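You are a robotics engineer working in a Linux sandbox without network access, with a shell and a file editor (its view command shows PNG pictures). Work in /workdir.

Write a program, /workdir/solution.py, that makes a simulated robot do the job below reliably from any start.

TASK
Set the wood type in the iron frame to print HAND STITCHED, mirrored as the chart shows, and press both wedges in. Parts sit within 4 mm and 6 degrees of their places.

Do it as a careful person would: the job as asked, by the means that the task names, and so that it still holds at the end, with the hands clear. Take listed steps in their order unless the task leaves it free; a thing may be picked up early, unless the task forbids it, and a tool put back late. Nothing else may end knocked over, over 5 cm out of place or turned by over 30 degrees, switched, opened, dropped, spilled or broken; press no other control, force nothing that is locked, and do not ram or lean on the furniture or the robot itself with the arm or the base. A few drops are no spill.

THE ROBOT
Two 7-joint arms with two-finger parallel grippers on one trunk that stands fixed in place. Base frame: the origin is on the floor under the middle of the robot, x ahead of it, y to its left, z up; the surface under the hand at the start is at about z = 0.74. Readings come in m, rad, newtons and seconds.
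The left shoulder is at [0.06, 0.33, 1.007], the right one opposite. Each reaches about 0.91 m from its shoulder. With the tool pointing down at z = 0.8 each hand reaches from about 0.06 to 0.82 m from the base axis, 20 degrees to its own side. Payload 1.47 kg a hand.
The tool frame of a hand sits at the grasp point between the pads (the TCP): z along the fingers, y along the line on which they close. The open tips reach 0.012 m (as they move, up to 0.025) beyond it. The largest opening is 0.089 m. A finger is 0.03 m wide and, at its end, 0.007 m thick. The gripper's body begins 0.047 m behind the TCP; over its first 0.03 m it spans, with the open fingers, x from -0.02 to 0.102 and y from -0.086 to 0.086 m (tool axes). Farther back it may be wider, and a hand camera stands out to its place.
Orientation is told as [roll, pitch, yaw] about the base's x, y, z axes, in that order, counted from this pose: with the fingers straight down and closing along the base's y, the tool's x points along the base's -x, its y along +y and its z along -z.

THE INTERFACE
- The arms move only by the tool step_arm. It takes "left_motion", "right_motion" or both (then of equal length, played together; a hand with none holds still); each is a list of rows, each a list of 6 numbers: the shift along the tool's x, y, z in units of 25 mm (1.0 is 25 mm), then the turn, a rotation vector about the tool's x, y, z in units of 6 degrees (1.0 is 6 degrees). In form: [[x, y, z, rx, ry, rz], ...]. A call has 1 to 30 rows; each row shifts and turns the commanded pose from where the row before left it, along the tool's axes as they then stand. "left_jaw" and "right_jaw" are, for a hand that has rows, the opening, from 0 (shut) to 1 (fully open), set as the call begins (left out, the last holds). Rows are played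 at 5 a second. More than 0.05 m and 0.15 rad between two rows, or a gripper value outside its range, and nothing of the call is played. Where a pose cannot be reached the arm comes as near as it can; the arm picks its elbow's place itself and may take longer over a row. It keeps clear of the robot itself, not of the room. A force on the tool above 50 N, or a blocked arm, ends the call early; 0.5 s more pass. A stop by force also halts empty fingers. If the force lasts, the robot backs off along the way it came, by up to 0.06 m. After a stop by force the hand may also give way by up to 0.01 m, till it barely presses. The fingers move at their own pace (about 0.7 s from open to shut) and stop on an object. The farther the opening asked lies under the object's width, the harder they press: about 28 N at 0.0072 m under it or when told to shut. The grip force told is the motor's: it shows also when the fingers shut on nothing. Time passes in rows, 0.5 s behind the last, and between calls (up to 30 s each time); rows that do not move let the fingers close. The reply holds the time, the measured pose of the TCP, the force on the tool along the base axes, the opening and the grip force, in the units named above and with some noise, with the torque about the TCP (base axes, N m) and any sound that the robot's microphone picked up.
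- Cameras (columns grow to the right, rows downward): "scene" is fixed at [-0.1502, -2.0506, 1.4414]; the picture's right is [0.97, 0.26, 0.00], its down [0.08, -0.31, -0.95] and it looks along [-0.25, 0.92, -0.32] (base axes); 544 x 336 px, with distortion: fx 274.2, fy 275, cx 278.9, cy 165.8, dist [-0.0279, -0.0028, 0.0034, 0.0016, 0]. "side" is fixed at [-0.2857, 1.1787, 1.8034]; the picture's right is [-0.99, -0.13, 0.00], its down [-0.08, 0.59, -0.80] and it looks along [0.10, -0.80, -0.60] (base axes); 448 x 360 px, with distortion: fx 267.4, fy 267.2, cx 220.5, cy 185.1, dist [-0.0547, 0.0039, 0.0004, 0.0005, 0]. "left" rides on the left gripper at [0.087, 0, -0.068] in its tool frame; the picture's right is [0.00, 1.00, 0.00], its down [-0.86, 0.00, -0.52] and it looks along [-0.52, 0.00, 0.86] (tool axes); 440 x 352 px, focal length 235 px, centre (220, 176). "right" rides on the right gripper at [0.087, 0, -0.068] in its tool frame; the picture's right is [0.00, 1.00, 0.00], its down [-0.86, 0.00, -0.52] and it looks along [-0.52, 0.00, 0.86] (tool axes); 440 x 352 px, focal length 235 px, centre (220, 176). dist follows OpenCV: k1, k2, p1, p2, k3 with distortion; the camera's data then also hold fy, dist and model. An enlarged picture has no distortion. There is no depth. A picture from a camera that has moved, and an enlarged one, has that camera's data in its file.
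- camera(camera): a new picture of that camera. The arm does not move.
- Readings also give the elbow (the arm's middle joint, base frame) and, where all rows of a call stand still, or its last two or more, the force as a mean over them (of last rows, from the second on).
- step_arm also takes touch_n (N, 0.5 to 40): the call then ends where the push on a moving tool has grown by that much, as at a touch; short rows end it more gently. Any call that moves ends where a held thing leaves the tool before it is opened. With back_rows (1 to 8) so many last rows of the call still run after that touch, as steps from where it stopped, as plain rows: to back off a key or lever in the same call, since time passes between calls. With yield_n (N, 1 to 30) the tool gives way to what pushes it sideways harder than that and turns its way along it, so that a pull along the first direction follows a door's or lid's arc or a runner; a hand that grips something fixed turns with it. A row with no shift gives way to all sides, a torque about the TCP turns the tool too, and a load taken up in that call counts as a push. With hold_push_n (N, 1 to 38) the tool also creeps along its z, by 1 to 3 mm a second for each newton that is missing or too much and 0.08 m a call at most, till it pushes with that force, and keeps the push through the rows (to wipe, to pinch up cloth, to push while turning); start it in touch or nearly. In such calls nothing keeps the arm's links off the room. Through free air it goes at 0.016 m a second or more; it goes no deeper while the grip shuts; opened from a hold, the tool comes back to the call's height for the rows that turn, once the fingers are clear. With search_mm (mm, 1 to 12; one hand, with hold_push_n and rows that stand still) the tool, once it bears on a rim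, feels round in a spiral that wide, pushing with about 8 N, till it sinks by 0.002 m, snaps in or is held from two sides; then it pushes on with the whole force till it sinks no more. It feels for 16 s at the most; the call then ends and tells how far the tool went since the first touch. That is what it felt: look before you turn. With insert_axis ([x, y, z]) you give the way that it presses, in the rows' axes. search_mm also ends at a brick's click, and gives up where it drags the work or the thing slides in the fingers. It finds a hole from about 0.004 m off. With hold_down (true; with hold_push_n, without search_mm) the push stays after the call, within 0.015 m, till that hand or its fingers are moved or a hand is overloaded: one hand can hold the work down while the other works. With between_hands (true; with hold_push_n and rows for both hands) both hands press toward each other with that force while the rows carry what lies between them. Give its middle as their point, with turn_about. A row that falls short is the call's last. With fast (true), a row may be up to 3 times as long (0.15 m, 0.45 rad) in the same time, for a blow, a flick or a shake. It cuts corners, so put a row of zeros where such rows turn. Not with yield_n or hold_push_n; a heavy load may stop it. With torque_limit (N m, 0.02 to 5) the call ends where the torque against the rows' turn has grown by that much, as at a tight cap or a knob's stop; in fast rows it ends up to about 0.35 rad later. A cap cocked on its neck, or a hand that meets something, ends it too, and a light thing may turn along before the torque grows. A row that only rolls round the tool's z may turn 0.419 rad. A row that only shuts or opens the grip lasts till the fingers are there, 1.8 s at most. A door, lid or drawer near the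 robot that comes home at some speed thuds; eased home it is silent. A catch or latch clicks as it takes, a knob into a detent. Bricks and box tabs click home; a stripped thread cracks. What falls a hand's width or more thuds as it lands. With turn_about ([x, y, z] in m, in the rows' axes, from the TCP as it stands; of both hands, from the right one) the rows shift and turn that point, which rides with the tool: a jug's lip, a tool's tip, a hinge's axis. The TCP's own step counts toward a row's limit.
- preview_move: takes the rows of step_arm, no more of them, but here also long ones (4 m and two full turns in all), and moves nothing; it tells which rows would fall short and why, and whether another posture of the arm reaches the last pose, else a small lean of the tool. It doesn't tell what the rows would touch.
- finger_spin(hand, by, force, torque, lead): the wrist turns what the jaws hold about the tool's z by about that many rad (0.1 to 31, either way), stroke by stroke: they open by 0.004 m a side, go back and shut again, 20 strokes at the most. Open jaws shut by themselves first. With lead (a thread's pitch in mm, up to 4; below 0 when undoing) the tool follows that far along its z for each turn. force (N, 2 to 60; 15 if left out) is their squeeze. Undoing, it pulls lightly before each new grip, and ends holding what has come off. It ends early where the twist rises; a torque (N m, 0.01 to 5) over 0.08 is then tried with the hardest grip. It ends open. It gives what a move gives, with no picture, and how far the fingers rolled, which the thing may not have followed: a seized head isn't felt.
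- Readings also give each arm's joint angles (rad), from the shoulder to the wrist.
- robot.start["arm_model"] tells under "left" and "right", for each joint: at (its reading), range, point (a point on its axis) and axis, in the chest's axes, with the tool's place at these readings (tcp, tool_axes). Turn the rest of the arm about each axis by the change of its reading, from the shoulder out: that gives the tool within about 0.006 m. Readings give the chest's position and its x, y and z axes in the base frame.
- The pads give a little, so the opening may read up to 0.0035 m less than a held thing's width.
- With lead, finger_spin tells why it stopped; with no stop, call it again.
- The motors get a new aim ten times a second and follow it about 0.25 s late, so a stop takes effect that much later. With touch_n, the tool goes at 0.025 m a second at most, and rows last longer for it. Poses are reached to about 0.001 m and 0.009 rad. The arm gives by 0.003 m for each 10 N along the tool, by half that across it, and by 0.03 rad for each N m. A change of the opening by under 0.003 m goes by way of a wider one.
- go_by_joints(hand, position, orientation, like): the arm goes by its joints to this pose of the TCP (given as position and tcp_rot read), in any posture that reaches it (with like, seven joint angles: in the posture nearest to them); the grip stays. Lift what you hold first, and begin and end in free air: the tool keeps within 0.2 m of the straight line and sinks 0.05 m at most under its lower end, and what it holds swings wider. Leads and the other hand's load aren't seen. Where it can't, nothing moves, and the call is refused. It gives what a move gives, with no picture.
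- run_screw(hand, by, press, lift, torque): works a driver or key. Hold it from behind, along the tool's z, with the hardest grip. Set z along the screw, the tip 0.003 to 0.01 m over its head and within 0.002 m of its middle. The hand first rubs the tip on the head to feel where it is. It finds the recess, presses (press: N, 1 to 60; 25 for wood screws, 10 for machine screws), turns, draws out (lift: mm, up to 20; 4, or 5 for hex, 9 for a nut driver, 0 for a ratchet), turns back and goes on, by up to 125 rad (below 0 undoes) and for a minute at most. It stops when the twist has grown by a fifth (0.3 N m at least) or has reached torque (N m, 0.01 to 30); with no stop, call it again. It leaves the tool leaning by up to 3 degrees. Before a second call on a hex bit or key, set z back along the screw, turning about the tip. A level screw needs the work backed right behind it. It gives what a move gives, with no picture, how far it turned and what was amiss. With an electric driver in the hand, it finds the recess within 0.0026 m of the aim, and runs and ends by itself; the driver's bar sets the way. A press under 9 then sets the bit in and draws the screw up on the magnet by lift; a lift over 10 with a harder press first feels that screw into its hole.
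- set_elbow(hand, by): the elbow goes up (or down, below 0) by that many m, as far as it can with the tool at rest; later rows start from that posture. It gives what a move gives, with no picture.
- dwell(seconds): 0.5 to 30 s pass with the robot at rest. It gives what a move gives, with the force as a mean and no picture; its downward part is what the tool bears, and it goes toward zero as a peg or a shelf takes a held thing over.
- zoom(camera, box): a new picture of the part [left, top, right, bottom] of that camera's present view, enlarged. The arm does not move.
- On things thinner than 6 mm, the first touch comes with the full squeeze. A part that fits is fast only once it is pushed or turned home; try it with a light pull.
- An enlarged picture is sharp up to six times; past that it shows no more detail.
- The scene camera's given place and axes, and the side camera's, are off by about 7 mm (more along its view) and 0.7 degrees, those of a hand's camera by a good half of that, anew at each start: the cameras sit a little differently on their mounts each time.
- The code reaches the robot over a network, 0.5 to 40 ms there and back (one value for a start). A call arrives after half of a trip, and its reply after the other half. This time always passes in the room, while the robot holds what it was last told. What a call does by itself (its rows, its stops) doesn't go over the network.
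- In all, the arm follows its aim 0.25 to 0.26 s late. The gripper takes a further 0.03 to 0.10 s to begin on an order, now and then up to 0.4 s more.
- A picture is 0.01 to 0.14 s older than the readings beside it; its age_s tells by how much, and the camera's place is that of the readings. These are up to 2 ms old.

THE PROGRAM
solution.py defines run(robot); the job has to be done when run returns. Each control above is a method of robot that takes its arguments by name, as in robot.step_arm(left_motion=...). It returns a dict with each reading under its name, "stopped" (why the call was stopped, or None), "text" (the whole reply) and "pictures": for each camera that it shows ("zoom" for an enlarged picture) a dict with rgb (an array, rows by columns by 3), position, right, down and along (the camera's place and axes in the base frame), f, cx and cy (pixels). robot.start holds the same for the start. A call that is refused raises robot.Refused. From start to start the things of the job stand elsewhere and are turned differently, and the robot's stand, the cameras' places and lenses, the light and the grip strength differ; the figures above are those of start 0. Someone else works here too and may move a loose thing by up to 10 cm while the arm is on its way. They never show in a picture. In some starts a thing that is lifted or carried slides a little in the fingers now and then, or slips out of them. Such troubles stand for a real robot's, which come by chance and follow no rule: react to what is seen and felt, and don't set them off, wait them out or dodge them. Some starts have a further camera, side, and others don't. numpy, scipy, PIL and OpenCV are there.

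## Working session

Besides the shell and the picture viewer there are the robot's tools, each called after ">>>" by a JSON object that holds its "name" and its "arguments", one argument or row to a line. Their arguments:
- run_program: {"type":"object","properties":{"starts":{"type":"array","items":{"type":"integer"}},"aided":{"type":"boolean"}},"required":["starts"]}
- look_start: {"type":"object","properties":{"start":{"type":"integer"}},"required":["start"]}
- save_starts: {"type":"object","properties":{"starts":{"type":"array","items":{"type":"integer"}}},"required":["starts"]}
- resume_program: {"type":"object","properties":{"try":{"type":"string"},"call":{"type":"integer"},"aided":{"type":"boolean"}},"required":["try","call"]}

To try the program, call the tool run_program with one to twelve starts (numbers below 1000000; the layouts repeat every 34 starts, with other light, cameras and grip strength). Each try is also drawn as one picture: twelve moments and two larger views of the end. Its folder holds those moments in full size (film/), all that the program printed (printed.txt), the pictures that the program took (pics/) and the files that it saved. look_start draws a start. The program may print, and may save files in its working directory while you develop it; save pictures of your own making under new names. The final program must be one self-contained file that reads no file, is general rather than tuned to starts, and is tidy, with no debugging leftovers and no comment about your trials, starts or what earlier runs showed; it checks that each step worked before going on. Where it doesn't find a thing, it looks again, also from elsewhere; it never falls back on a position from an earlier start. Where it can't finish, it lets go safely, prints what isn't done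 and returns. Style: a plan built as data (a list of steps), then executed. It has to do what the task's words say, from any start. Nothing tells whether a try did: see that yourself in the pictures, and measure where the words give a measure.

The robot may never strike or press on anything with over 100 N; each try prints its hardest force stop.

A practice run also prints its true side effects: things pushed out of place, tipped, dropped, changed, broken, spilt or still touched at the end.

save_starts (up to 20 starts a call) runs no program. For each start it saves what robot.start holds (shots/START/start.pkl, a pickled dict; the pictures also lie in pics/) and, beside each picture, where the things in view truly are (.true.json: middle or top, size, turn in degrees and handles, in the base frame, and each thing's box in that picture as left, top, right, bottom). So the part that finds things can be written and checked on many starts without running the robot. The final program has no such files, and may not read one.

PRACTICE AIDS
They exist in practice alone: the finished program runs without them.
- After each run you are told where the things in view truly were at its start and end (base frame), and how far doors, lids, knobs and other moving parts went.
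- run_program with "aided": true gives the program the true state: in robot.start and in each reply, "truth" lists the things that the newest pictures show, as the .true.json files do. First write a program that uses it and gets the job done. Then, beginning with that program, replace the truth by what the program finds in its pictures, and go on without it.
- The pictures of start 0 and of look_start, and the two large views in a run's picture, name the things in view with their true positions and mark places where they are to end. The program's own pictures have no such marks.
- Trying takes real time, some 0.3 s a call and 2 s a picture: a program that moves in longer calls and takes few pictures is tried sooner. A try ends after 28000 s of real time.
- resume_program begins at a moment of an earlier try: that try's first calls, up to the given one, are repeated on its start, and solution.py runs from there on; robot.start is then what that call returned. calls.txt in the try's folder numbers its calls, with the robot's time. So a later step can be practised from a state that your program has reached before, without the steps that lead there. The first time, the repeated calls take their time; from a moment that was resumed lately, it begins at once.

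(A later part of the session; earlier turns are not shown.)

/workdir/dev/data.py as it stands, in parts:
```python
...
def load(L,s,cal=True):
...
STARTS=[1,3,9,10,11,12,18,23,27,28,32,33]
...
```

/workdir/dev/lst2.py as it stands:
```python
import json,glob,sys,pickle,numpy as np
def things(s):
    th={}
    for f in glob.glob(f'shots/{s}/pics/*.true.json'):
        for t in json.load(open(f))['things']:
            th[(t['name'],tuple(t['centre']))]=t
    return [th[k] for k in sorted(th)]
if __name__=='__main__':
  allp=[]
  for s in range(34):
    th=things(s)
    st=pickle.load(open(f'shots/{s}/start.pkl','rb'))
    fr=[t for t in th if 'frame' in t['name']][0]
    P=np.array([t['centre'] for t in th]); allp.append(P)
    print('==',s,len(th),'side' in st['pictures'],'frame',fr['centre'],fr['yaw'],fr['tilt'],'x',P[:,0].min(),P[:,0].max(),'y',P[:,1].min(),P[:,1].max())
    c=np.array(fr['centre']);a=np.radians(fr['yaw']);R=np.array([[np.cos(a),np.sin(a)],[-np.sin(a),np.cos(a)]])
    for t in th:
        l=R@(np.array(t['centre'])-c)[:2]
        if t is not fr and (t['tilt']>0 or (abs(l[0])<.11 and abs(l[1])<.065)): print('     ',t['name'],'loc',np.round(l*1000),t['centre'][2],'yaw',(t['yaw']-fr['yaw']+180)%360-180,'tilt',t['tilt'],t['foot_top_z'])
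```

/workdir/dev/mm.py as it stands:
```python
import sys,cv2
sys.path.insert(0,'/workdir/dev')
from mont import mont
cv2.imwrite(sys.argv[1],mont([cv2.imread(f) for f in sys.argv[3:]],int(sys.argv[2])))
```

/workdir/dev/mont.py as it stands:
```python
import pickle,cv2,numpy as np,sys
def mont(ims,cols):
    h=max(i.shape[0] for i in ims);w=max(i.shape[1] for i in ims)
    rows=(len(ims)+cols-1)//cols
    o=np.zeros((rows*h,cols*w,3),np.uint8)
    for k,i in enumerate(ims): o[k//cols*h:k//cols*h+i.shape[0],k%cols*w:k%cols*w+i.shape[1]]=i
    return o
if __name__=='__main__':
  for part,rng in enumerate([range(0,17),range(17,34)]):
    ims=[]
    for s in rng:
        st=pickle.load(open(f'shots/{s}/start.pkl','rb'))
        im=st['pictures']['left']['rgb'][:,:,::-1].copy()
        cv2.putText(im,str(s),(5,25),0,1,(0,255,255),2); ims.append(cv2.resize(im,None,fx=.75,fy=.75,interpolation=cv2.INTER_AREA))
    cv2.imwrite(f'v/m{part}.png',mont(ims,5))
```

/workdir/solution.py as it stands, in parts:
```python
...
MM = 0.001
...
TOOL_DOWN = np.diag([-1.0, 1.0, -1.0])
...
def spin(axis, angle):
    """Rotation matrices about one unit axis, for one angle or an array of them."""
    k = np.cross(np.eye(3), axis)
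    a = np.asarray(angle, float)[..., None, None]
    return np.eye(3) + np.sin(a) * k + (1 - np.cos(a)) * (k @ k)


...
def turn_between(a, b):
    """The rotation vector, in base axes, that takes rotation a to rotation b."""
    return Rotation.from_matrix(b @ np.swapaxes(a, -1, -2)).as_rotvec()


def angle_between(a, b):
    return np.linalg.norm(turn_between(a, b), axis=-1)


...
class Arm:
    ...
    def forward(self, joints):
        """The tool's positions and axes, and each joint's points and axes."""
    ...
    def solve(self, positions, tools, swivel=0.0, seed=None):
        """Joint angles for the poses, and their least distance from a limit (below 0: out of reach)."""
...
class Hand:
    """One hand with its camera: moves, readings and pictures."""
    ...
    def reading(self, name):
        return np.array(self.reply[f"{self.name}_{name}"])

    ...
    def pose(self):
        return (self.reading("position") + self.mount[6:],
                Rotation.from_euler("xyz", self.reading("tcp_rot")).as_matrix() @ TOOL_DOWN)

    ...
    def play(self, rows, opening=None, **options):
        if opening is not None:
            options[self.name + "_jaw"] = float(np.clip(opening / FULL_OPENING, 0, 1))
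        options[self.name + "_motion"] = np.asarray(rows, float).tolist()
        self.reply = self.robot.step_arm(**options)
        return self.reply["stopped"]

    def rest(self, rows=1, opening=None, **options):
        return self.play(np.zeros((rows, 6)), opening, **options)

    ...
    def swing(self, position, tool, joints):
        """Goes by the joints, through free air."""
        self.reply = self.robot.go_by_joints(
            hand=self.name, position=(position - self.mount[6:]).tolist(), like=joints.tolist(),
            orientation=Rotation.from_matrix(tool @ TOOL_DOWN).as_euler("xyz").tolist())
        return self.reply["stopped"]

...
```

View /workdir/start0/pics/000_scene.png

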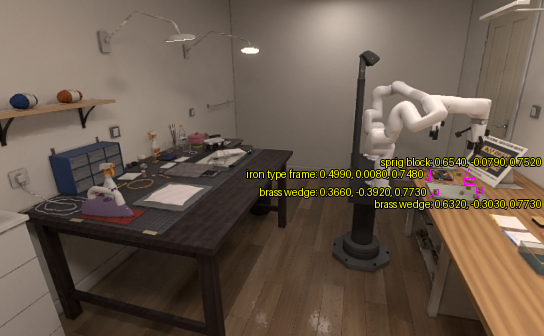

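```bash
cd /workdir && ls runs/009_start7 | head -80; cat runs/009_start7/log.txt | cut -c1-200 | head -150
```

```text
01_H_held.pkl
01_H_held.png
02_H_hover.pkl
02_H_hover.png
03_H_after.pkl
03_H_after.png
04_A_held.pkl
04_A_held.png
05_A_hover.pkl
05_A_hover.png
06_A_after.pkl
06_A_after.png
07_N_held.pkl
07_N_held.png
08_N_hover.pkl
08_N_hover.png
09_N_after.pkl
09_N_after.png
10_D_held.pkl
10_D_held.png
11_D_hover.pkl
11_D_hover.png
12_D_after.pkl
12_D_after.png
13_sprig_held.pkl
13_sprig_held.png
14_sprig_hover.pkl
14_sprig_hover.png
15_sprig_after.pkl
15_sprig_after.png
16_wedge_held.pkl
16_wedge_held.png
17_wedge_hover.pkl
17_wedge_hover.png
18_wedge_after.pkl
18_wedge_after.png
19_pressed.pkl
19_pressed.png
20_S_held.pkl
20_S_held.png
21_S_hover.pkl
21_S_hover.png
22_S_after.pkl
22_S_after.png
23_T_held.pkl
23_T_held.png
24_T_hover.pkl
24_T_hover.png
25_T_after.pkl
25_T_after.png
26_I_held.pkl
26_I_held.png
27_I_hover.pkl
27_I_hover.png
28_I_after.pkl
28_I_after.png
29_T_held.pkl
29_T_held.png
30_T_hover.pkl
30_T_hover.png
31_T_after.pkl
31_T_after.png
32_C_held.pkl
32_C_held.png
33_C_hover.pkl
33_C_hover.png
34_C_after.pkl
34_C_after.png
35_H_held.pkl
35_H_held.png
36_H_hover.pkl
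36_H_hover.png
37_H_after.pkl
37_H_after.png
38_E_held.pkl
38_E_held.png
39_E_hover.pkl
39_E_hover.png
40_E_after.pkl
40_E_after.png
[ 0.61  0.03 -1.58] 0.9277188328912467 [array([-3.92, -0.85, -4.19, -5.34, -7.68,  2.44, -0.24, -0.73,  0.77]), array([-2.87,  0.51, 10.49,  1.77,  5.57,  6.5 ,  0.16,  0.73,  1.19])]
H left a 0 at pick None [ 0.56  0.26 -0.33]
  grip 0.0239 27.7 [-0.1 -0.1  0.1]
  hover [ 0.22 -0.6  18.27] [-3.01 -1.98 -1.69]
  hover [-0.38  0.1  18.07] [ 5.   -2.01  7.3 ] 0.0239
  down stopped in row 7 (left hand): the force on the tool changed by as much as was asked; the commanded pose now lies on the row's line, as far along as the tool got [0.12 0.5  8.87] [-1.    0.19  1
  rest [0.11 0.6  8.97] [-0.4 -0.6  0.2]
  slide stopped in row 8 (left hand): the force on the tool changed by as much as was asked; the commanded pose now lies on the row's line, as far along as the tool got [0.51 0.72 9.67] [-0.2 -0.6 -0.
  rest [0.21 0.72 9.37] [ 0.5  0.  -1.2]
  open 0.0308 [3.21 0.72 9.27] [ 0.  -0.3  0.9]
A left a 0 at pick None [-0.15  1.75  0.37]
  grip 0.0237 27.4 [0.1 1.  0. ]
  hover [ 0.32  0.49 17.57] [ 2.   -0.01  2.3 ]
  hover [ 0.02  0.49 18.27] [ 2.   -0.02 -7.7 ] 0.0237
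  down stopped in row 12 (left hand): the force on the tool changed by as much as was asked; the commanded pose now lies on the row's line, as far along as the tool got [-0.18 -0.01  0.47] [-0.19 -1.1
  rest [-0.08  0.09  0.47] [ 0.7 -0.2  0.6]
  slide stopped in row 8 (left hand): the force on the tool changed by as much as was asked; the commanded pose now lies on the row's line, as far along as the tool got [0.52 0.31 1.57] [-0.6 -0.7  0.
  rest [0.52 0.31 1.57] [-0.2 -0.1  0. ]
  open 0.0308 [4.22 0.01 1.77] [-0.01  1.2  -0.4 ]
N right a 0 at pick None [0.43 0.3  1.29]
  grip 0.024 28.1 [-0.3  0.4  0.5]
  hover [-0.44  0.08 18.49] [-0.01 -2.   -1.7 ]
  hover [ 0.96 -0.32 16.79] [0.02 5.   3.3 ] 0.024
  down stopped in row 10 (right hand): the force on the tool changed by as much as was asked; the commanded pose now lies on the row's line, as far along as the tool got [-0.14 -0.12  1.19] [0.2 0.6 1
  rest [-0.14 -0.12  1.19] [-0.3  0.3  0.5]
  slide stopped in row 7 (right hand): the force on the tool changed by as much as was asked; the commanded pose now lies on the row's line, as far along as the tool got [-1.04 -0.31  2.79] [-0.8  0.2
  rest [-1.14 -0.41  1.79] [-0.1  0.1 -0.4]
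  open 0.0305 [ 1.86 -0.41  1.89] [ 0.4  0.4 -0.2]
D left a 0 at pick None [0.39 0.1  1.07]
  grip 0.0239 27.3 [-0.1  0.3  0.5]
  hover [ 0.32 -0.73 17.37] [ 2.   -0.01  0.3 ]
  hover [ 0.32  0.37 17.67] [-7.    0.04  0.3 ] 0.0239
  down stopped in row 6 (left hand): the force on the tool changed by as much as was asked; the commanded pose now lies on the row's line, as far along as the tool got [ 0.01  0.77 10.47] [ 0.2 -0.4 -
  rest [ 0.01  0.67 10.37] [-0.1 -0.4  0.3]
  slide stopped in row 9 (left hand): the force on the tool changed by as much as was asked; the commanded pose now lies on the row's line, as far along as the tool got [ 1.71  1.09 11.07] [-0.6  0.2 
  rest [ 1.61  1.09 11.07] [-0.7 -0.1 -0.6]
  open 0.0309 [ 4.61  1.09 11.07] [0.1 0.  0.4]
sprig right a 0 at pick None [-1.54  0.23 -0.31]
  grip 0.024 27.7 [ 0.3  0.1 -0.1]
  hover [-0.44 -0.81 17.79] [-2.01 -1.99 -1.69]
  hover [ 0.06 -0.41 17.99] [3.01 3.99 5.31] 0.024
  down stopped in row 11 (right hand): the force on the tool changed by as much as was asked; the commanded pose now lies on the row's line, as far along as the tool got [-0.04  0.09 -0.21] [ 0.9 -0.4
  rest [-0.04  0.09 -0.21] [ 0.7 -0.3  0.8]
  slide stopped in row 7 (right hand): the force on the tool changed by as much as was asked; the commanded pose now lies on the row's line, as far along as the tool got [ 0.56 -0.49  0.69] [-2.5  -0.
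  rest [ 0.56 -0.49  0.79] [-1.    0.49 -1.3 ]
  open 0.0307 [4.46 0.02 0.79] [-0.4 -0.2  0. ]
wedge left a 0 at pick None [ 1.67 -1.55  3.77]
  grip 0.0148 28.0 [-0.4 -1.   8. ]
  hover [-0.09  1.36 17.07] [0.01 4.   5.3 ]
  hover [-0.38 -0.94 18.47] [ 0.03  4.   -2.7 ] 0.0148
  down stopped in row 8 (left hand): the force on the tool changed by as much as was asked; the commanded pose now lies on the row's line, as far along as the tool got [-0.78 -0.75  7.67] [-2.1   0.49
  rest [-0.58 -0.64  7.67] [-2.6   0.19  0.4 ]
time: 200.4
left_position: [0.6291, 0.1079, 0.7917]
left_tcp_rot: [0.002, 0.005, -1.579]
left_wrist_force: [0.2, 2.6, 0.4]
left_mean force: [-0.17, 2.17, 0.2]
left_ft_torque: [0.1, 0.02, -0.02]
left_grip_width: 0.0148
left_gripper_force: 28.1
left_joint angles: [0.389, 0.677, -0.019, 1.604, 0.009, 0.862, 1.932]
left_elbow: [0.2718, 0.2466, 1.2023]
right_position: [0.3596, -0.4805, 1.019]
right_tcp_rot: [0.0, 0.001, -3.138]
right_wrist_force: [0.3, -0.9, 0.6]
right_mean force: [0.2, -0.06, -0.04]
right_ft_torque: [-0.01, 0.0, 0.03]
right_grip_width: 0.0307
right_gripper_force: 0.0
right_joint angles: [-0.469, -0.489, 0.002, 2.353, 0.002, 1.276, -0.471]
right_elbow: [-0.0222, -0.29, 1.292]
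left joints allow a turn about the tool's z of: [5.585, -1.571]
chest position: [0.0, -0.0001, 1.0069]
chest axes: [[1.0, 0.0, 0.0], [0.0, 1.0, 0.0], [0.0, 0.0, 1.0]]
  open 0.0309 [ 0.22 -1.04  7.57] [-1.09 -1.31  0.2 ]
  knob stopped in row 12 (left hand): the force on the tool changed by as much as was asked; the commanded pose now lies on the row's line, as far along as the tool got [0.02 0.   2.07]
  push 3 None [0.01 0.3  0.77] [-1.   0.1  3.9] []
  push 6 None [0.11 0.3  0.67] [-3.2  1.8  7.7] []
  push 10 None [0.21 0.4  0.67] [-4.7  0.5 10.7] []
  push 15 None [0.41 0.41 0.67] [-6.5  3.3 16.6] []
  push 20 None [0.51 0.41 0.67] [-8.7  4.7 20.7] []
  push 25 None [0.51 0.51 0.67] [-11.9   5.4  25.8] []
  push 30 None [0.51 0.51 0.57] [-15.3   6.3  30.4] []
  push 36 None [0.51 0.61 0.57] [-18.2   7.2  36.3] []
time: 219.7
left_position: [0.6303, 0.0988, 0.8051]
left_tcp_rot: [0.005, -0.002, -1.576]
left_wrist_force: [-18.2, 7.2, 36.3]
left_mean force: [-17.54, 7.65, 35.35]
left_ft_torque: [0.28, 0.45, 0.06]
left_grip_width: 0.0
left_gripper_force: 21.8
left_joint angles: [0.401, 0.67, -0.021, 1.574, 0.017, 0.894, 1.939]
left_elbow: [0.2637, 0.2458, 1.2042]
right_position: [0.3587, -0.4807, 1.0195]
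right_tcp_rot: [0.0, 0.003, -3.138]
right_wrist_force: [-0.4, -0.1, 0.6]
right_mean force: [0.13, -0.1, 0.0]
right_ft_torque: [-0.04, 0.0, 0.01]
right_grip_width: 0.0307
right_gripper_force: 0.1
right_joint angles: [-0.469, -0.489, 0.002, 2.353, 0.002, 1.276, -0.471]
right_elbow: [-0.0222, -0.29, 1.292]
left joints allow a turn about the tool's z of: [5.585, -1.571]
chest position: [-0.0012, 0.0, 1.007]
chest axes: [[1.0, 0.0, 0.0012], [0.0, 1.0, -0.0001], [-0.0012, 0.0001, 1.0]]
S right a 0 at pick None [0.97 0.13 0.29]
  grip 0.0239 27.6 [ 0.1 -0.9 -0.5]
  hover [ 1.33 -0.59 17.89] [0.01 2.   2.3 ]
  hover [-0.58  0.4  18.09] [0.01 2.   2.3 ] 0.0239
  down stopped in row 12 (right hand): the force on the tool changed by as much as was asked; the commanded pose now lies on the row's line, as far along as the tool got [0.72 0.31 0.69] [-0.4  0.6  0
  rest [0.72 0.31 0.69] [-0.2 -0.6  0.5]
  slide stopped in row 7 (right hand): the force on the tool changed by as much as was asked; the commanded pose now lies on the row's line, as far along as the tool got [1.62 0.53 1.59] [-0.7  0.3 -0
  rest [1.62 0.53 1.59] [-0.6  0.5 -0.2]
  open 0.031 [4.52 0.53 1.59] [ 0.3 -0.4 -0.3]
T right a 0 at pick stopped in row 7 (right hand): the force on the tool changed by as much as was asked; the commanded pose now lies on the row's line, as far along as the tool got [0.69 1.1  4.89]
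  grip 0.0241 27.8 [ 0.2 -0.3  0.6]
  hover [ 0.12  0.51 17.99] [-2.96  5.02 -4.7 ]
  hover [-0.17 -0.59 18.39] [-3.02 -4.99  4.31] 0.0241
  down stopped in row 9 (right hand): the force on the tool changed by as much as was asked; the commanded pose now lies on the row's line, as far along as the tool got [ 0.42 -0.09  5.69] [ 0.19  1.4
  rest [ 0.52 -0.29  5.69] [-0.71  2.7  -0.7 ]
  slide stopped in row 8 (right hand): the force on the tool changed by as much as was asked; the commanded pose now lies on the row's line, as far along as the tool got [ 1.32 -0.07  6.79] [-0.81  1.
  rest [ 1.32 -0.07  6.79] [ 0.4  0.5 -0.5]
  open 0.0307 [ 4.32 -0.07  6.89] [-0.3  0.9 -1.2]
I left a 0 at pick None [0.25 0.78 0.07]
  grip 0.0239 27.6 [-0.1  0.3  0.8]
  hover [-0.11 -0.59 18.47] [-2.    0.01  2.3 ]
  hover [ 0.98  0.41 18.77] [ 2.98 -2.02 -4.7 ] 0.0239
  down stopped in row 11 (left hand): the force on the tool changed by as much as was asked; the commanded pose now lies on the row's line, as far along as the tool got [-0.32  0.21  0.07] [-0.1  0.2 
  rest [-0.32  0.21  0.07] [ 1.5  -0.19  0.4 ]
  slide None [2.48 0.34 0.07] [-2.29 -1.51  1.6 ]
  rest [2.58 0.34 0.07] [-1.79 -1.31  0.7 ]
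  open 0.0308 [6.38 0.34 0.07] [0.2 0.1 0.2]
T right a 0 at pick None [0.18 0.03 0.29]
  grip 0.0238 27.7 [-0.3  0.1  0.2]
  hover [ 0.72  0.75 17.19] [-2.02 -2.99  0.31]
  hover [ 0.02 -0.26 18.49] [-2.02 -2.99  0.31] 0.0238
  down stopped in row 12 (right hand): the force on the tool changed by as much as was asked; the commanded pose now lies on the row's line, as far along as the tool got [-0.08  0.04 -0.01] [-0.01  1.
  rest [-0.08  0.04  0.09] [0.3 0.4 0.7]
  slide stopped in row 9 (right hand): the force on the tool changed by as much as was asked; the commanded pose now lies on the row's line, as far along as the tool got [ 0.82 -0.44  0.89] [-0.8 -0. 
  rest [ 0.92 -0.43  0.99] [-2.6   0.59 -0.3 ]
  open 0.031 [ 4.32 -0.33  1.09] [-0.5  0.2  0.1]
C left a 0 at pick None [-1.59 -0.23 -0.63]
  grip 0.0242 27.2 [0.7 0.3 1.5]
  hover [ 0.08  0.44 18.37] [3.02 3.99 2.31]
  hover [-0.12 -0.56 18.27] [ 4.03  2.96 -7.69] 0.0242
  down stopped in row 7 (left hand): the force on the tool changed by as much as was asked; the commanded pose now lies on the row's line, as far along as the tool got [-0.62  0.04  9.47] [-0.1  0.3  
  rest [0.58 0.05 9.57] [-0.   0.2  0.6]
  slide None [ 3.38 -0.02 10.17] [-1.5  -0.11 -0.8 ]
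  rest [ 3.48 -0.02 10.17] [-1.9  -0.11  0.8 ]
```

```bash
cd /workdir && cd runs/009_start7 && ls | tail -30; cd /workdir; python dev/mm.py v/m1.png 3 runs/009_start7/0[1-6]*.png runs/009_start7/1[3-8]*.png
```

```text
37_H_after.png
38_E_held.pkl
38_E_held.png
39_E_hover.pkl
39_E_hover.png
40_E_after.pkl
40_E_after.png
41_D_held.pkl
41_D_held.png
42_D_hover.pkl
42_D_hover.png
43_D_after.pkl
43_D_after.png
44_wedge_held.pkl
44_wedge_held.png
45_wedge_hover.pkl
45_wedge_hover.png
46_wedge_after.pkl
46_wedge_after.png
47_pressed.pkl
47_pressed.png
48_end.png
49_end.png
calls.txt
film
film.png
log.txt
pics
printed.txt
solution.py
```

View /workdir/v/m1.png

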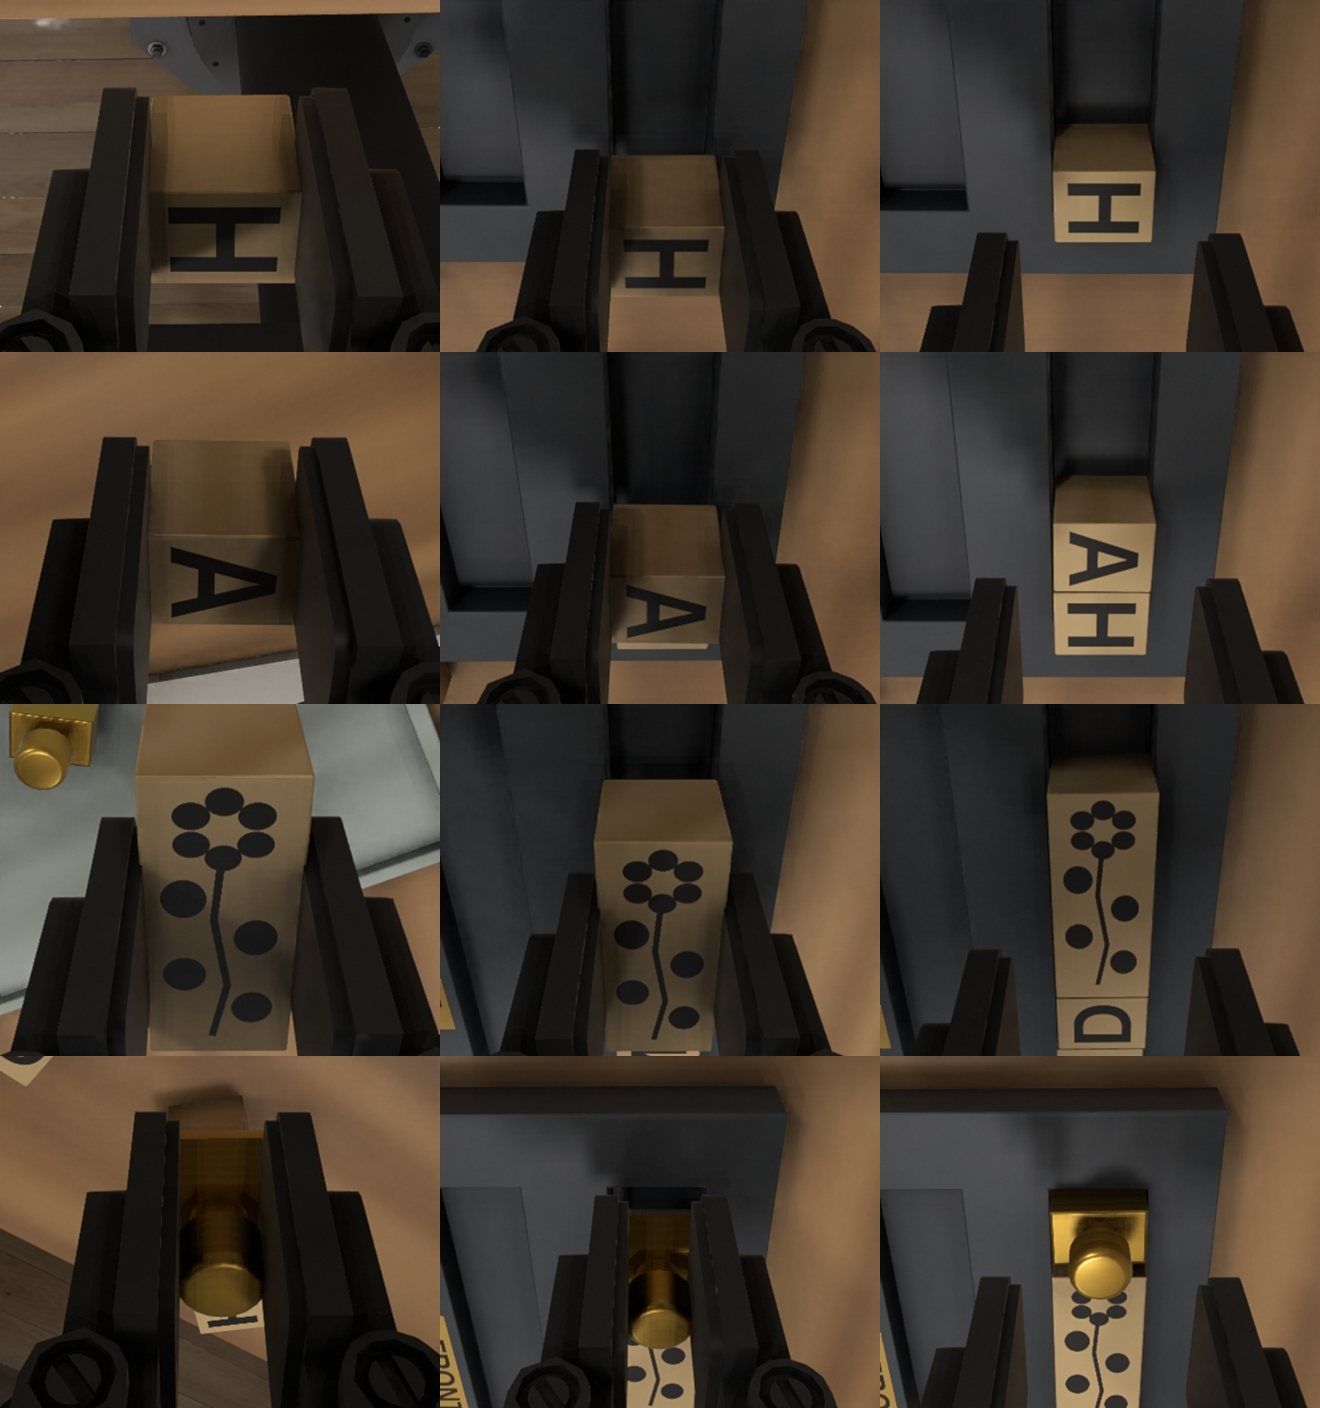

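```bash
cd /workdir && cat > dev/p4.py <<'EOF'
import pickle
def run(robot):
    np.set_printoptions(precision=2,suppress=True,linewidth=170)
    log=open('log.txt','w')
    def P(*a): print(*a,file=log,flush=True)
    H={n:Hand(robot,n) for n in('left','right')}
    def go(h,p,R):
        q,room=h.arm.solve(np.array(p)[None],R[None]); h.swing(np.array(p),R,q[0]); h.rest()
    go(H['right'],np.array([0.36,-0.48,1.02]),spin(Z,np.pi)@TOOL_DOWN)
    h=H['left']; P(h.arm.limits.T)
    def follow(p0,R0,ps,Rs,**o):
        ps=np.r_[[p0],ps]; Rs=np.r_[[R0],Rs]
        rows=np.c_[np.einsum('nc,nck->nk',np.diff(ps,axis=0),Rs[:-1])/.025,Rotation.from_matrix(Rs[:-1].transpose(0,2,1)@Rs[1:]).as_rotvec()/np.radians(6)]
        rows=np.r_[rows,np.zeros((1,6))]
        for i in range(0,len(rows),30):
            s=h.play(rows[i:i+30],**o)
            if s: return s
    rng=np.random.default_rng(int(abs(robot.start['left_position'][0])*1e4))
    if MODE(robot)==0:
      for base in ([.6,.0,.9],[.5,.1,.9]):
        R=spin(Z,-np.pi/2)@TOOL_DOWN; p=np.array(base); go(h,p,R); cmd=p.copy()
        P('swing',(h.pose[0]-cmd)*1e3,turn_between(R,h.pose[1])*1e3)
        for rep in range(3):
          for d,n in [((0,0,-30),6),((0,0,-4),2),((0,0,-4),2),((.5,0,0),1),((.5,0,0),1),((-.5,0,0),1),((-.5,0,0),1),((0,.5,0),1),((0,.5,0),1),((0,-.5,0),1),((0,-.5,0),1),((0,0,0),1),((0,0,0),5),((0,0,-4),2),((0,0,42),2)]:
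            new=cmd+np.array(d)*MM; follow(cmd,R,np.linspace(cmd,new,n+1)[1:],np.array([R]*n)); cmd=new
            P(d,(h.pose[0]-cmd)*1e3,turn_between(R,h.pose[1])*1e3)
    else:
      go(h,np.array([.5,.2,.95]),spin(Z,np.pi)@TOOL_DOWN)
      for i in range(30):
        while True:
            p=np.array([rng.uniform(.35,.68),rng.uniform(-.15,.5),.93]); R=spin(Z,rng.uniform(-3.14,3.14))@spin(Y,np.radians(rng.choice([0,0,30,-30,-60,-60])))@TOOL_DOWN
            q,room=h.arm.solve(p[None],R[None])
            if room[0]>.15: break
        q0=h.reading('joint angles'); p0,R0=h.pose
        fine=h.arm.forward(np.linspace(q0,q[0],60))[1]
        n=int(max(np.linalg.norm(p-p0)/.04,angle_between(fine[:-1],fine[1:]).max()*59/.13))+1
        Rs=h.arm.forward(np.linspace(q0,q[0],n+1))[1][1:]; Rs[-1]=R; t=h.reply['time']
        try: s=follow(p0,R0,np.linspace(p0,p,n+1)[1:],Rs)
        except robot.Refused as e: s='refused '+str(e)
        q1=h.reading('joint angles')
        P(i,n,'%.1f s'%(h.reply['time']-t),'tilt %.0f'%np.degrees(np.arccos(-R[2,2])),'err %.1f %.0f'%(np.linalg.norm(h.pose[0]-p)*1e3,angle_between(R,h.pose[1])*1e3),'q',q[0],'dq',q1-q[0],s,[l for l in h.reply['text'].split('\n') if not l.startswith(('left_','right_','chest','time','left joints'))])
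        if np.abs(q1-q[0]).max()>.3:
            t=h.reply['time']; h.swing(p,R,q[0]); P('   swing %.1f'%(h.reply['time']-t),h.reading('joint angles')-q[0])
def MODE(robot): return int(abs(robot.start['left_position'][0]-0.4433)>.001)
EOF
cat src/*.py dev/p4.py > solution.py
python - <<'EOF'
import sys; sys.path.insert(0,'dev')
from data import *
for s in STARTS:
    print(s,[(b[3],np.round(b[0],2).tolist(),round(float(b[1][2,2]),2)) for b in pickle.load(open(f'data/{s}.blocks2','rb')) if b[3] in 'KLR'])
EOF
```

```text
1 [('R', [0.75, -0.31, 0.77], 1.0), ('L', [0.75, -0.17, 0.77], 1.0), ('K', [0.57, 0.24, 0.77], 1.0)]
3 [('K', [0.47, 0.15, 0.77], 1.0), ('L', [0.62, -0.29, 0.77], 1.0), ('R', [0.63, -0.43, 0.77], 1.0)]
9 [('K', [0.55, 0.23, 0.77], 1.0), ('R', [0.65, -0.36, 0.77], 1.0), ('L', [0.68, -0.22, 0.77], 1.0)]
10 [('L', [0.76, -0.13, 0.77], 1.0), ('R', [0.76, -0.27, 0.77], 1.0), ('K', [0.57, 0.24, 0.77], 1.0)]
11 [('K', [0.52, 0.23, 0.77], 1.0), ('R', [0.71, -0.33, 0.77], 1.0), ('L', [0.71, -0.19, 0.77], 1.0), ('L', [0.47, 0.15, 0.75], -0.01)]
12 [('K', [0.52, 0.19, 0.77], 1.0), ('R', [0.7, -0.37, 0.77], 1.0), ('L', [0.7, -0.23, 0.77], 1.0)]
18 [('R', [0.64, -0.32, 0.77], 1.0), ('K', [0.47, 0.24, 0.77], 1.0), ('L', [0.64, -0.18, 0.77], 1.0)]
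23 [('L', [0.72, -0.26, 0.77], 1.0), ('K', [0.57, 0.19, 0.77], 1.0), ('R', [0.72, -0.4, 0.77], 1.0)]
27 [('K', [0.53, 0.14, 0.77], 1.0), ('L', [0.68, -0.27, 0.77], 1.0), ('R', [0.68, -0.41, 0.77], 1.0)]
28 [('K', [0.52, 0.24, 0.77], 1.0), ('R', [0.68, -0.31, 0.77], 1.0), ('L', [0.69, -0.17, 0.77], 1.0)]
32 [('L', [0.76, -0.16, 0.77], 1.0), ('R', [0.76, -0.3, 0.77], 1.0), ('K', [0.57, 0.24, 0.77], 1.0)]
33 [('K', [0.5, 0.3, 0.77], 1.0), ('R', [0.68, -0.26, 0.77], 1.0), ('L', [0.68, -0.12, 0.77], 1.0)]
```

>>> {"name": "run_program", "arguments": {
  "starts": [0,7]
}}

```text
start 0: the program ran to its end; ended at 112 s after 96 calls; force stops 0; side effects: none; picture: runs/012_start0/film.png
truly, at the start (base frame, m): iron type frame middle [0.499, 0.008, 0.748], turned -93.0 degrees; letter h block middle [0.407, 0.068, 0.752], turned 45.0 degrees; letter a block middle [0.378, 0.392, 0.752], turned -168.0 degrees; letter n block middle [0.39, -0.069, 0.752], turned 75.0 degrees; letter d block middle [0.627, 0.038, 0.752], turned -67.0 degrees; sprig block middle [0.654, -0.079, 0.752], turned 121.0 degrees; letter s block middle [0.519, -0.045, 0.763], turned -88.0 degrees; letter t block middle [0.522, -0.351, 0.768], turned 149.0 degrees; letter i block middle [0.623, 0.31, 0.768], turned 100.0 degrees; letter t block middle [0.384, -0.112, 0.752], turned -139.0 degrees; letter c block middle [0.544, 0.165, 0.768], turned 0.0 degrees; letter h block middle [0.475, 0.033, 0.763], turned 86.0 degrees; letter e block middle [0.616, 0.235, 0.768], turned 135.0 degrees; letter d block middle [0.464, -0.138, 0.752], turned -98.0 degrees; brass wedge middle [0.632, -0.303, 0.773], turned 57.0 degrees; brass wedge middle [0.366, -0.392, 0.773],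 turned 13.0 degrees
truly, at the end (base frame, m): iron type frame middle [0.499, 0.008, 0.748], turned -93.0 degrees; letter h block middle [0.407, 0.068, 0.752], turned 45.0 degrees; letter a block middle [0.378, 0.392, 0.752], turned -168.0 degrees; letter n block middle [0.39, -0.069, 0.752], turned 75.0 degrees; letter d block middle [0.627, 0.038, 0.752], turned -67.0 degrees; sprig block middle [0.654, -0.079, 0.752], turned 121.0 degrees; letter s block middle [0.519, -0.045, 0.763], turned -88.0 degrees; letter i block middle [0.623, 0.31, 0.768], turned 100.0 degrees; letter t block middle [0.384, -0.112, 0.752], turned -139.0 degrees; letter c block middle [0.544, 0.165, 0.768], turned 0.0 degrees; letter h block middle [0.475, 0.033, 0.763], turned 86.0 degrees; letter e block middle [0.616, 0.235, 0.768], turned 135.0 degrees; letter d block middle [0.464, -0.138, 0.752], turned -98.0 degrees; brass wedge middle [0.632, -0.303, 0.773], turned 57.0 degrees; brass wedge middle [0.366, -0.392, 0.773], turned 13.0 degrees; letter k block middle [0.42, 0.185, 0.768], turned -90.0 degrees

start 7: the program ran to its end; ended at 211 s after 56 calls; force stops 0; side effects: none; picture: runs/012_start7/film.png
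truly, at the start (base frame, m): iron type frame middle [0.605, 0.03, 0.748], turned -90.0 degrees; letter h block middle [0.43, 0.124, 0.752], turned 179.0 degrees; letter a block middle [0.695, 0.087, 0.752], turned -28.0 degrees; letter n block middle [0.711, -0.053, 0.752], turned 95.0 degrees; letter d block middle [0.684, 0.39, 0.768], turned 159.0 degrees; sprig block middle [0.683, -0.274, 0.768], turned -110.0 degrees; letter s block middle [0.462, -0.228, 0.768], turned -46.0 degrees; letter t block middle [0.545, -0.089, 0.752], turned 8.0 degrees; letter i block middle [0.54, 0.138, 0.752], turned -34.0 degrees; letter t block middle [0.463, -0.422, 0.752], turned 89.0 degrees; letter c block middle [0.486, 0.076, 0.752], turned -92.0 degrees; letter h block middle [0.435, -0.035, 0.752], turned -132.0 degrees; letter e block middle [0.705, 0.454, 0.752], turned 153.0 degrees; letter d block middle [0.48, 0.008, 0.752], turned -132.0 degrees; brass wedge middle [0.527, 0.04, 0.757], turned -143.0 degrees; brass wedge middle [0.631, -0.279, 0.773], turned 61.0 degrees
truly, at the end (base frame, m): iron type frame middle [0.605, 0.03, 0.748], turned -90.0 degrees; letter h block middle [0.43, 0.124, 0.752], turned 179.0 degrees; letter a block middle [0.695, 0.087, 0.752], turned -28.0 degrees; letter n block middle [0.711, -0.053, 0.752], turned 95.0 degrees; letter d block middle [0.684, 0.39, 0.768], turned 159.0 degrees; sprig block middle [0.683, -0.274, 0.768], turned -110.0 degrees; letter s block middle [0.462, -0.228, 0.768], turned -46.0 degrees; letter t block middle [0.545, -0.089, 0.752], turned 8.0 degrees; letter i block middle [0.54, 0.138, 0.752], turned -34.0 degrees; letter t block middle [0.463, -0.422, 0.752], turned 89.0 degrees;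 letter c block middle [0.486, 0.076, 0.752], turned -92.0 degrees; letter h block middle [0.435, -0.035, 0.752], turned -132.0 degrees; letter e block middle [0.705, 0.454, 0.752], turned 153.0 degrees; letter d block middle [0.48, 0.008, 0.752], turned -132.0 degrees; brass wedge middle [0.527, 0.04, 0.757], turned -143.0 degrees; brass wedge middle [0.631, -0.279, 0.773], turned 61.0 degrees
```

```bash
cd /workdir && head -56 runs/012_start0/log.txt; cut -c1-260 runs/012_start7/log.txt
```

```text
[[-3.05 -2.02 -3.05 -0.05 -3.05 -1.66 -3.05]
 [ 3.05  2.06  3.05  3.16  3.05  3.11  3.05]]
swing [ 0.1  0.2 -0.1] [2.  0.  3.8]
(0, 0, -30) [-0.1 -0.7 -0.7] [2.  0.  3.8]
(0, 0, -4) [-0.2  0.5 -1. ] [2.  0.  3.8]
(0, 0, -4) [ 0.   0.3 -0.8] [2.  0.  3.8]
(0.5, 0, 0) [-0.4  0.3 -0.5] [2.  0.  3.8]
(0.5, 0, 0) [-0.1  0.6 -0.6] [2.  0.  3.8]
(-0.5, 0, 0) [-0.5  0.3  0.7] [2.  0.  3.8]
(-0.5, 0, 0) [0.1 0.4 0.6] [2.  0.  3.8]
(0, 0.5, 0) [ 0.1 -0.1  0.7] [2.  0.  3.8]
(0, 0.5, 0) [ 0.1 -0.6  0.7] [2.  0.  3.8]
(0, -0.5, 0) [ 0.1 -0.1  0.7] [2.  0.  3.8]
(0, -0.5, 0) [-0.1  0.3 -0.7] [2.  0.  3.8]
(0, 0, 0) [ 0.   0.3 -0.5] [2.  0.  3.8]
(0, 0, 0) [ 0.   0.3 -0.5] [2.  0.  3.8]
(0, 0, -4) [-0.1  0.5 -0.5] [2.  0.  3.8]
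(0, 0, 42) [ 0.2 -0.3  0.6] [ 2.   -2.    3.79]
(0, 0, -30) [-0.4  0.   0.2] [2.  0.  3.8]
(0, 0, -4) [-0.2  0.9 -0.8] [2.  0.  3.8]
(0, 0, -4) [ 0.  -0.1 -0.6] [2.  0.  3.8]
(0.5, 0, 0) [ 0.5  0.  -0.2] [2.  0.  3.8]
(0.5, 0, 0) [-0.1  0.  -0.2] [2.  0.  3.8]
(-0.5, 0, 0) [ 0.4 -0.1 -0.2] [2.  0.  3.8]
(-0.5, 0, 0) [ 0.  -0.3 -0.3] [ 2.   -2.    3.79]
(0, 0.5, 0) [ 0.  -0.8 -0.4] [2.  0.  3.8]
(0, 0.5, 0) [-0.3 -0.2 -0.3] [2.  0.  3.8]
(0, -0.5, 0) [ 0.6  0.6 -0.4] [2.  0.  3.8]
(0, -0.5, 0) [-0.1 -0.4 -0.5] [2.  0.  3.8]
(0, 0, 0) [ 0.  -0.2 -0.6] [2.  0.  3.8]
(0, 0, 0) [ 0.  -0.2 -0.6] [2.  0.  3.8]
(0, 0, -4) [ 0.2 -0.5  0. ] [2.  0.  3.8]
(0, 0, 42) [ 0.7  0.  -0.4] [ 2.   -2.    3.79]
(0, 0, -30) [-0.9 -0.8 -0.6] [2.  0.  3.8]
(0, 0, -4) [-0.8  0.3 -0.7] [2.  0.  3.8]
(0, 0, -4) [-1.6 -0.3  0.3] [2.  0.  3.8]
(0.5, 0, 0) [-0.9  0.   0.2] [2.  0.  3.8]
(0.5, 0, 0) [-0.6  0.2  0.3] [2.  0.  3.8]
(-0.5, 0, 0) [-0.2  0.2  0.4] [2.  0.  3.8]
(-0.5, 0, 0) [0.3 0.2 0.4] [2.  0.  3.8]
(0, 0.5, 0) [ 0.3 -0.3  0.4] [2.  0.  3.8]
(0, 0.5, 0) [0.1 0.2 0.2] [2.  0.  3.8]
(0, -0.5, 0) [-0.7 -0.8 -0.8] [2.  0.  3.8]
(0, -0.5, 0) [-0.6 -0.3 -0.6] [2.  0.  3.8]
(0, 0, 0) [-0.6 -0.3 -0.7] [2.  0.  3.8]
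(0, 0, 0) [-0.6 -0.3 -0.7] [2.  0.  3.8]
(0, 0, -4) [-0.4 -0.4 -0.5] [2.  0.  3.8]
(0, 0, 42) [-0.1  0.4 -0.9] [ 2.   -2.    3.79]
swing [ 0.3  0.5 -0.2] [2.  0.  3.8]
(0, 0, -30) [-0.5  0.4  0.1] [2.  0.  3.8]
(0, 0, -4) [ 0.1  0.5 -0.3] [2.  0.  3.8]
(0, 0, -4) [-0.4  0.8 -0.8] [2.  0.  3.8]
(0.5, 0, 0) [-0.7  0.8 -0.5] [2.  0.  3.8]
(0.5, 0, 0) [-0.2  0.8 -0.2] [2.  0.  3.8]
(-0.5, 0, 0) [-0.9  0.7 -0.5] [2.  0.  3.8]
(-0.5, 0, 0) [-0.3  0.8 -0.5] [2.  0.  3.8]
[[-3.05 -2.02 -3.05 -0.05 -3.05 -1.66 -3.05]
 [ 3.05  2.06  3.05  3.16  3.05  3.11  3.05]]
0 20 4.8 s tilt 60 err 1.6 6 q [-0.06 -0.36  0.    2.78 -1.65  0.76 -0.87] dq [ 0.27 -0.01 -0.26  0.   -0.03  0.09 -0.01] None []
1 14 3.5 s tilt 0 err 1.0 8 q [ 0.38 -0.1   0.    2.26  0.    0.98 -2.4 ] dq [ 0.22 -0.01 -0.22  0.   -0.03 -0.    0.03] None []
2 36 8.4 s tilt 0 err 1.8 7 q [-0.07  0.37 -0.    1.67  0.    1.1   1.69] dq [ 0.52  0.08 -0.64 -0.01  0.29  0.04 -0.19] None []
   swing 1.5 [ 0.02 -0.   -0.02  0.    0.01 -0.   -0.  ]
3 18 4.3 s tilt 30 err 0.9 5 q [ 0.04 -0.12 -0.    2.5   0.36  0.26 -0.5 ] dq [-0.13 -0.    0.13 -0.    0.04  0.01 -0.03] None []
4 15 3.7 s tilt 30 err 0.5 3 q [0.66 0.49 0.   1.58 0.6  1.04 1.49] dq [-0.29  0.02  0.37  0.01 -0.2  -0.06  0.11] None []
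   swing 1.2 [ 0.    0.01 -0.   -0.01  0.    0.01 -0.  ]
5 24 5.5 s tilt 0 err 2.4 4 q [ 0.07 -0.02  0.    2.17  0.    0.99 -1.74] dq [ 0.15 -0.01 -0.15  0.01 -0.01 -0.01  0.01] None []
6 7 2.1 s tilt 30 err 2.1 6 q [ 0.44 -0.27  0.    2.51  0.66  0.95 -1.84] dq [ 0.02  0.01 -0.01 -0.   -0.01 -0.01  0.01] None []
7 20 4.7 s tilt 30 err 3.1 6 q [-0.19  0.27  0.    1.8   0.03  1.6   0.05] dq [ 0.24  0.01 -0.27  0.01  0.05 -0.   -0.05] None []
8 13 3.4 s tilt 30 err 1.2 4 q [0.69 0.6  0.   1.34 0.43 1.52 0.88] dq [-0.06 -0.    0.09  0.01 -0.04 -0.01  0.02] None []
9 24 5.5 s tilt 30 err 0.9 4 q [ 0.1   0.17 -0.    2.07 -0.68  0.7  -1.72] dq [ 0.07 -0.   -0.07  0.01  0.01 -0.01 -0.  ] None []
10 36 8.4 s tilt 30 err 0.4 4 q [ 0.2   0.79 -0.    1.   -0.32  1.77  2.49] dq [ 0.29  0.07 -0.56 -0.    0.35 -0.02 -0.18] None []
   swing 1.4 [ 0.01  0.   -0.03  0.    0.01 -0.   -0.01]
11 44 10.0 s tilt 60 err 2.2 5 q [ 0.8   0.41 -0.    1.88 -1.82  0.47 -1.01] dq [-0.27  0.02  0.31  0.   -0.05  0.1  -0.04] None []
   swing 1.0 [-0.01 -0.    0.02  0.   -0.    0.01 -0.01]
12 43 9.9 s tilt 30 err 1.0 4 q [ 0.33  0.47 -0.    1.52 -0.3   1.58  2.57] dq [ 0.22  0.01 -0.28  0.01  0.11 -0.03 -0.08] None []
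13 6 1.9 s tilt 0 err 0.5 5 q [ 0.27  0.01 -0.    2.13  0.    0.99  2.25] dq [ 0.23  0.   -0.23  0.    0.01  0.   -0.  ] None []
14 36 8.4 s tilt 60 err 0.9 3 q [ 0.5   0.34 -0.    1.98 -1.46  0.88 -1.  ] dq [ 0.07  0.   -0.08 -0.    0.02 -0.02 -0.01] None []
15 42 9.8 s tilt 0 err 1.0 4 q [ 0.01  0.46 -0.    1.53  0.    1.15  2.75] dq [ 0.33  0.03 -0.42  0.    0.22  0.01 -0.13] None []
   swing 1.2 [ 0.03 -0.   -0.03  0.    0.01  0.   -0.01]
16 44 10.0 s tilt 60 err 1.3 3 q [ 0.88  0.07 -0.    2.33 -1.55  0.84 -0.89] dq [-0.42  0.01  0.43  0.   -0.02  0.02 -0.  ] None []
   swing 1.2 [-0.16  0.    0.16 -0.   -0.    0.01 -0.  ]
17 25 5.8 s tilt 30 err 0.8 3 q [ 1.01  0.36 -0.    1.78 -0.64  0.85  1.51] dq [-0.17  0.01  0.2  -0.01 -0.08  0.04  0.05] None []
18 23 5.3 s tilt 0 err 2.3 6 q [-0.3  -0.37 -0.    2.52  0.    0.99  2.66] dq [ 0.46 -0.04 -0.44  0.   -0.2   0.01  0.16] None []
   swing 1.2 [-0.02 -0.    0.02  0.    0.01 -0.   -0.01]
19 37 8.7 s tilt 0 err 0.6 5 q [-0.26  0.4   0.    1.62  0.    1.12 -2.06] dq [-0.04  0.    0.05 -0.   -0.02  0.    0.01] None []
20 16 4.1 s tilt 60 err 0.8 7 q [ 1.15  0.5  -0.    1.74 -1.21  1.17 -1.01] dq [-0.32  0.04  0.4  -0.02 -0.14  0.14  0.03] None []
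   swing 1.1 [-0.01 -0.    0.02  0.   -0.01  0.    0.  ]
21 44 10.1 s tilt 30 err 1.0 2 q [0.5  0.22 0.   2.07 0.4  0.37 2.52] dq [ 0.27  0.01 -0.28 -0.01  0.13  0.03 -0.09] None []
22 41 9.5 s tilt 60 err 0.8 3 q [-0.24  0.05 -0.    2.33 -2.14  0.44 -0.73] dq [ 0.62  0.01 -0.63 -0.   -0.01 -0.03  0.03] None []
   swing 1.4 [ 0.03  0.   -0.02  0.   -0.    0.    0.  ]
23 29 6.5 s tilt 60 err 0.4 6 q [-0.25  0.6   0.    1.48  0.16  2.09  0.17] dq [-0.05 -0.    0.06  0.   -0.02 -0.    0.02] None []
24 27 6.1 s tilt 30 err 2.3 7 q [ 0.97  0.49 -0.    1.56 -0.59  1.1  -1.41] dq [-0.51  0.11  0.7  -0.04 -0.36  0.19  0.17] None []
   swing 1.6 [-0.02  0.    0.02 -0.   -0.01  0.01  0.  ]
25 16 4.1 s tilt 0 err 3.8 5 q [-0.27  0.39  0.    1.64  0.    1.11 -2.82] dq [ 0.24  0.01 -0.29  0.01  0.13 -0.   -0.08] None []
26 19 4.5 s tilt 60 err 2.8 4 q [ 0.8   0.17 -0.    2.16 -2.44  0.29 -0.58] dq [-0.08 -0.    0.09  0.    0.02  0.01 -0.03] None []
27 46 10.7 s tilt 60 err 1.9 3 q [-0.31  0.64  0.    1.49  0.89  1.63  0.87] dq [ 0.1   0.01 -0.14 -0.01  0.07  0.05 -0.03] None []
28 24 5.5 s tilt 30 err 0.3 6 q [ 0.12 -0.07  0.    2.34  0.71  0.75 -1.58] dq [-0.1   0.    0.1  -0.    0.01  0.01 -0.01] None []
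29 17 4.1 s tilt 30 err 0.5 7 q [0.72 0.23 0.   1.92 0.57 1.15 1.14] dq [-0.35  0.01  0.38  0.01 -0.1  -0.04  0.07] None []
   swing 1.1 [-0.06 -0.    0.07  0.01 -0.01 -0.01  0.  ]
```

```bash
cd /workdir && cat > dev/p5.py <<'EOF'
import pickle
def run(robot):
    np.set_printoptions(precision=2,suppress=True,linewidth=200)
    log=open('log.txt','w')
    def P(*a): print(*a,file=log,flush=True)
    H={n:Hand(robot,n) for n in('left','right')}
    def go(h,p,R):
        q,room=h.arm.solve(np.array(p)[None],R[None]); h.swing(np.array(p),R,q[0]); h.rest()
    go(H['right'],np.array([0.36,-0.48,1.02]),spin(Z,np.pi)@TOOL_DOWN)
    h=H['left']
    R=spin(Z,-np.pi/2)@TOOL_DOWN; cmd=np.array([.605,.03,.88]); go(h,cmd,R); p0=cmd.copy()
    cmd=cmd-.065*Z; h.play([[0,0,.65,0,0,0]]*4+[[0]*6]); p0=cmd.copy()
    out=[]
    for d in [(0,0,0)]+[(.3,0,0)]*8+[(0,0,0)]+[(-.3,0,0)]*8+[(0,.3,0)]*6+[(0,-.3,0)]*6+[(0,0,-1)]*8+[(0,0,8),(0,0,-4),(0,0,-4)]:
        d=np.array(d)*MM; h.play([np.r_[d@R/.025,0,0,0],np.zeros(6),np.zeros(6)]); cmd=cmd+d
        pic=robot.zoom(camera='left',box=[110,60,330,236])['pictures']['zoom']
        out.append(dict(cmd=cmd,pose=h.pose,pic=pic,q=h.reading('joint angles')))
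    pickle.dump(out,open('out.pkl','wb'))
EOF
cat src/*.py dev/p5.py > solution.py
```

```text
(no output)
```

>>> {"name": "run_program", "arguments": {
  "starts": [7]
}}

```text
start 7: the program ran to its end; ended at 58 s after 87 calls; force stops 0; side effects: none; picture: runs/013_start7/film.png
truly, at the start (base frame, m): iron type frame middle [0.605, 0.03, 0.748], turned -90.0 degrees; letter h block middle [0.43, 0.124, 0.752], turned 179.0 degrees; letter a block middle [0.695, 0.087, 0.752], turned -28.0 degrees; letter n block middle [0.711, -0.053, 0.752], turned 95.0 degrees; letter d block middle [0.684, 0.39, 0.768], turned 159.0 degrees; sprig block middle [0.683, -0.274, 0.768], turned -110.0 degrees; letter s block middle [0.462, -0.228, 0.768], turned -46.0 degrees; letter t block middle [0.545, -0.089, 0.752], turned 8.0 degrees; letter i block middle [0.54, 0.138, 0.752], turned -34.0 degrees; letter t block middle [0.463, -0.422, 0.752], turned 89.0 degrees; letter c block middle [0.486, 0.076, 0.752], turned -92.0 degrees; letter h block middle [0.435, -0.035, 0.752], turned -132.0 degrees; letter e block middle [0.705, 0.454, 0.752], turned 153.0 degrees; letter d block middle [0.48, 0.008, 0.752], turned -132.0 degrees; brass wedge middle [0.527, 0.04, 0.757], turned -143.0 degrees; brass wedge middle [0.631, -0.279, 0.773], turned 61.0 degrees
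truly, at the end (base frame, m): iron type frame middle [0.605, 0.03, 0.748], turned -90.0 degrees; letter h block middle [0.43, 0.124, 0.752], turned 179.0 degrees; letter a block middle [0.695, 0.087, 0.752], turned -28.0 degrees; letter n block middle [0.711, -0.053, 0.752], turned 95.0 degrees; letter d block middle [0.684, 0.39, 0.768], turned 159.0 degrees; sprig block middle [0.683, -0.274, 0.768], turned -110.0 degrees; letter s block middle [0.462, -0.228, 0.768], turned -46.0 degrees; letter t block middle [0.545, -0.089, 0.752], turned 8.0 degrees; letter i block middle [0.54, 0.138, 0.752], turned -34.0 degrees; letter t block middle [0.463, -0.422, 0.752], turned 89.0 degrees; letter c block middle [0.486, 0.076, 0.752], turned -92.0 degrees; letter h block middle [0.435, -0.035, 0.752], turned -132.0 degrees; letter e block middle [0.705, 0.454, 0.752], turned 153.0 degrees; letter d block middle [0.48, 0.008, 0.752], turned -132.0 degrees; brass wedge middle [0.527, 0.04, 0.757], turned -143.0 degrees; letter k block middle [0.505, 0.223, 0.768], turned -89.0 degrees
```

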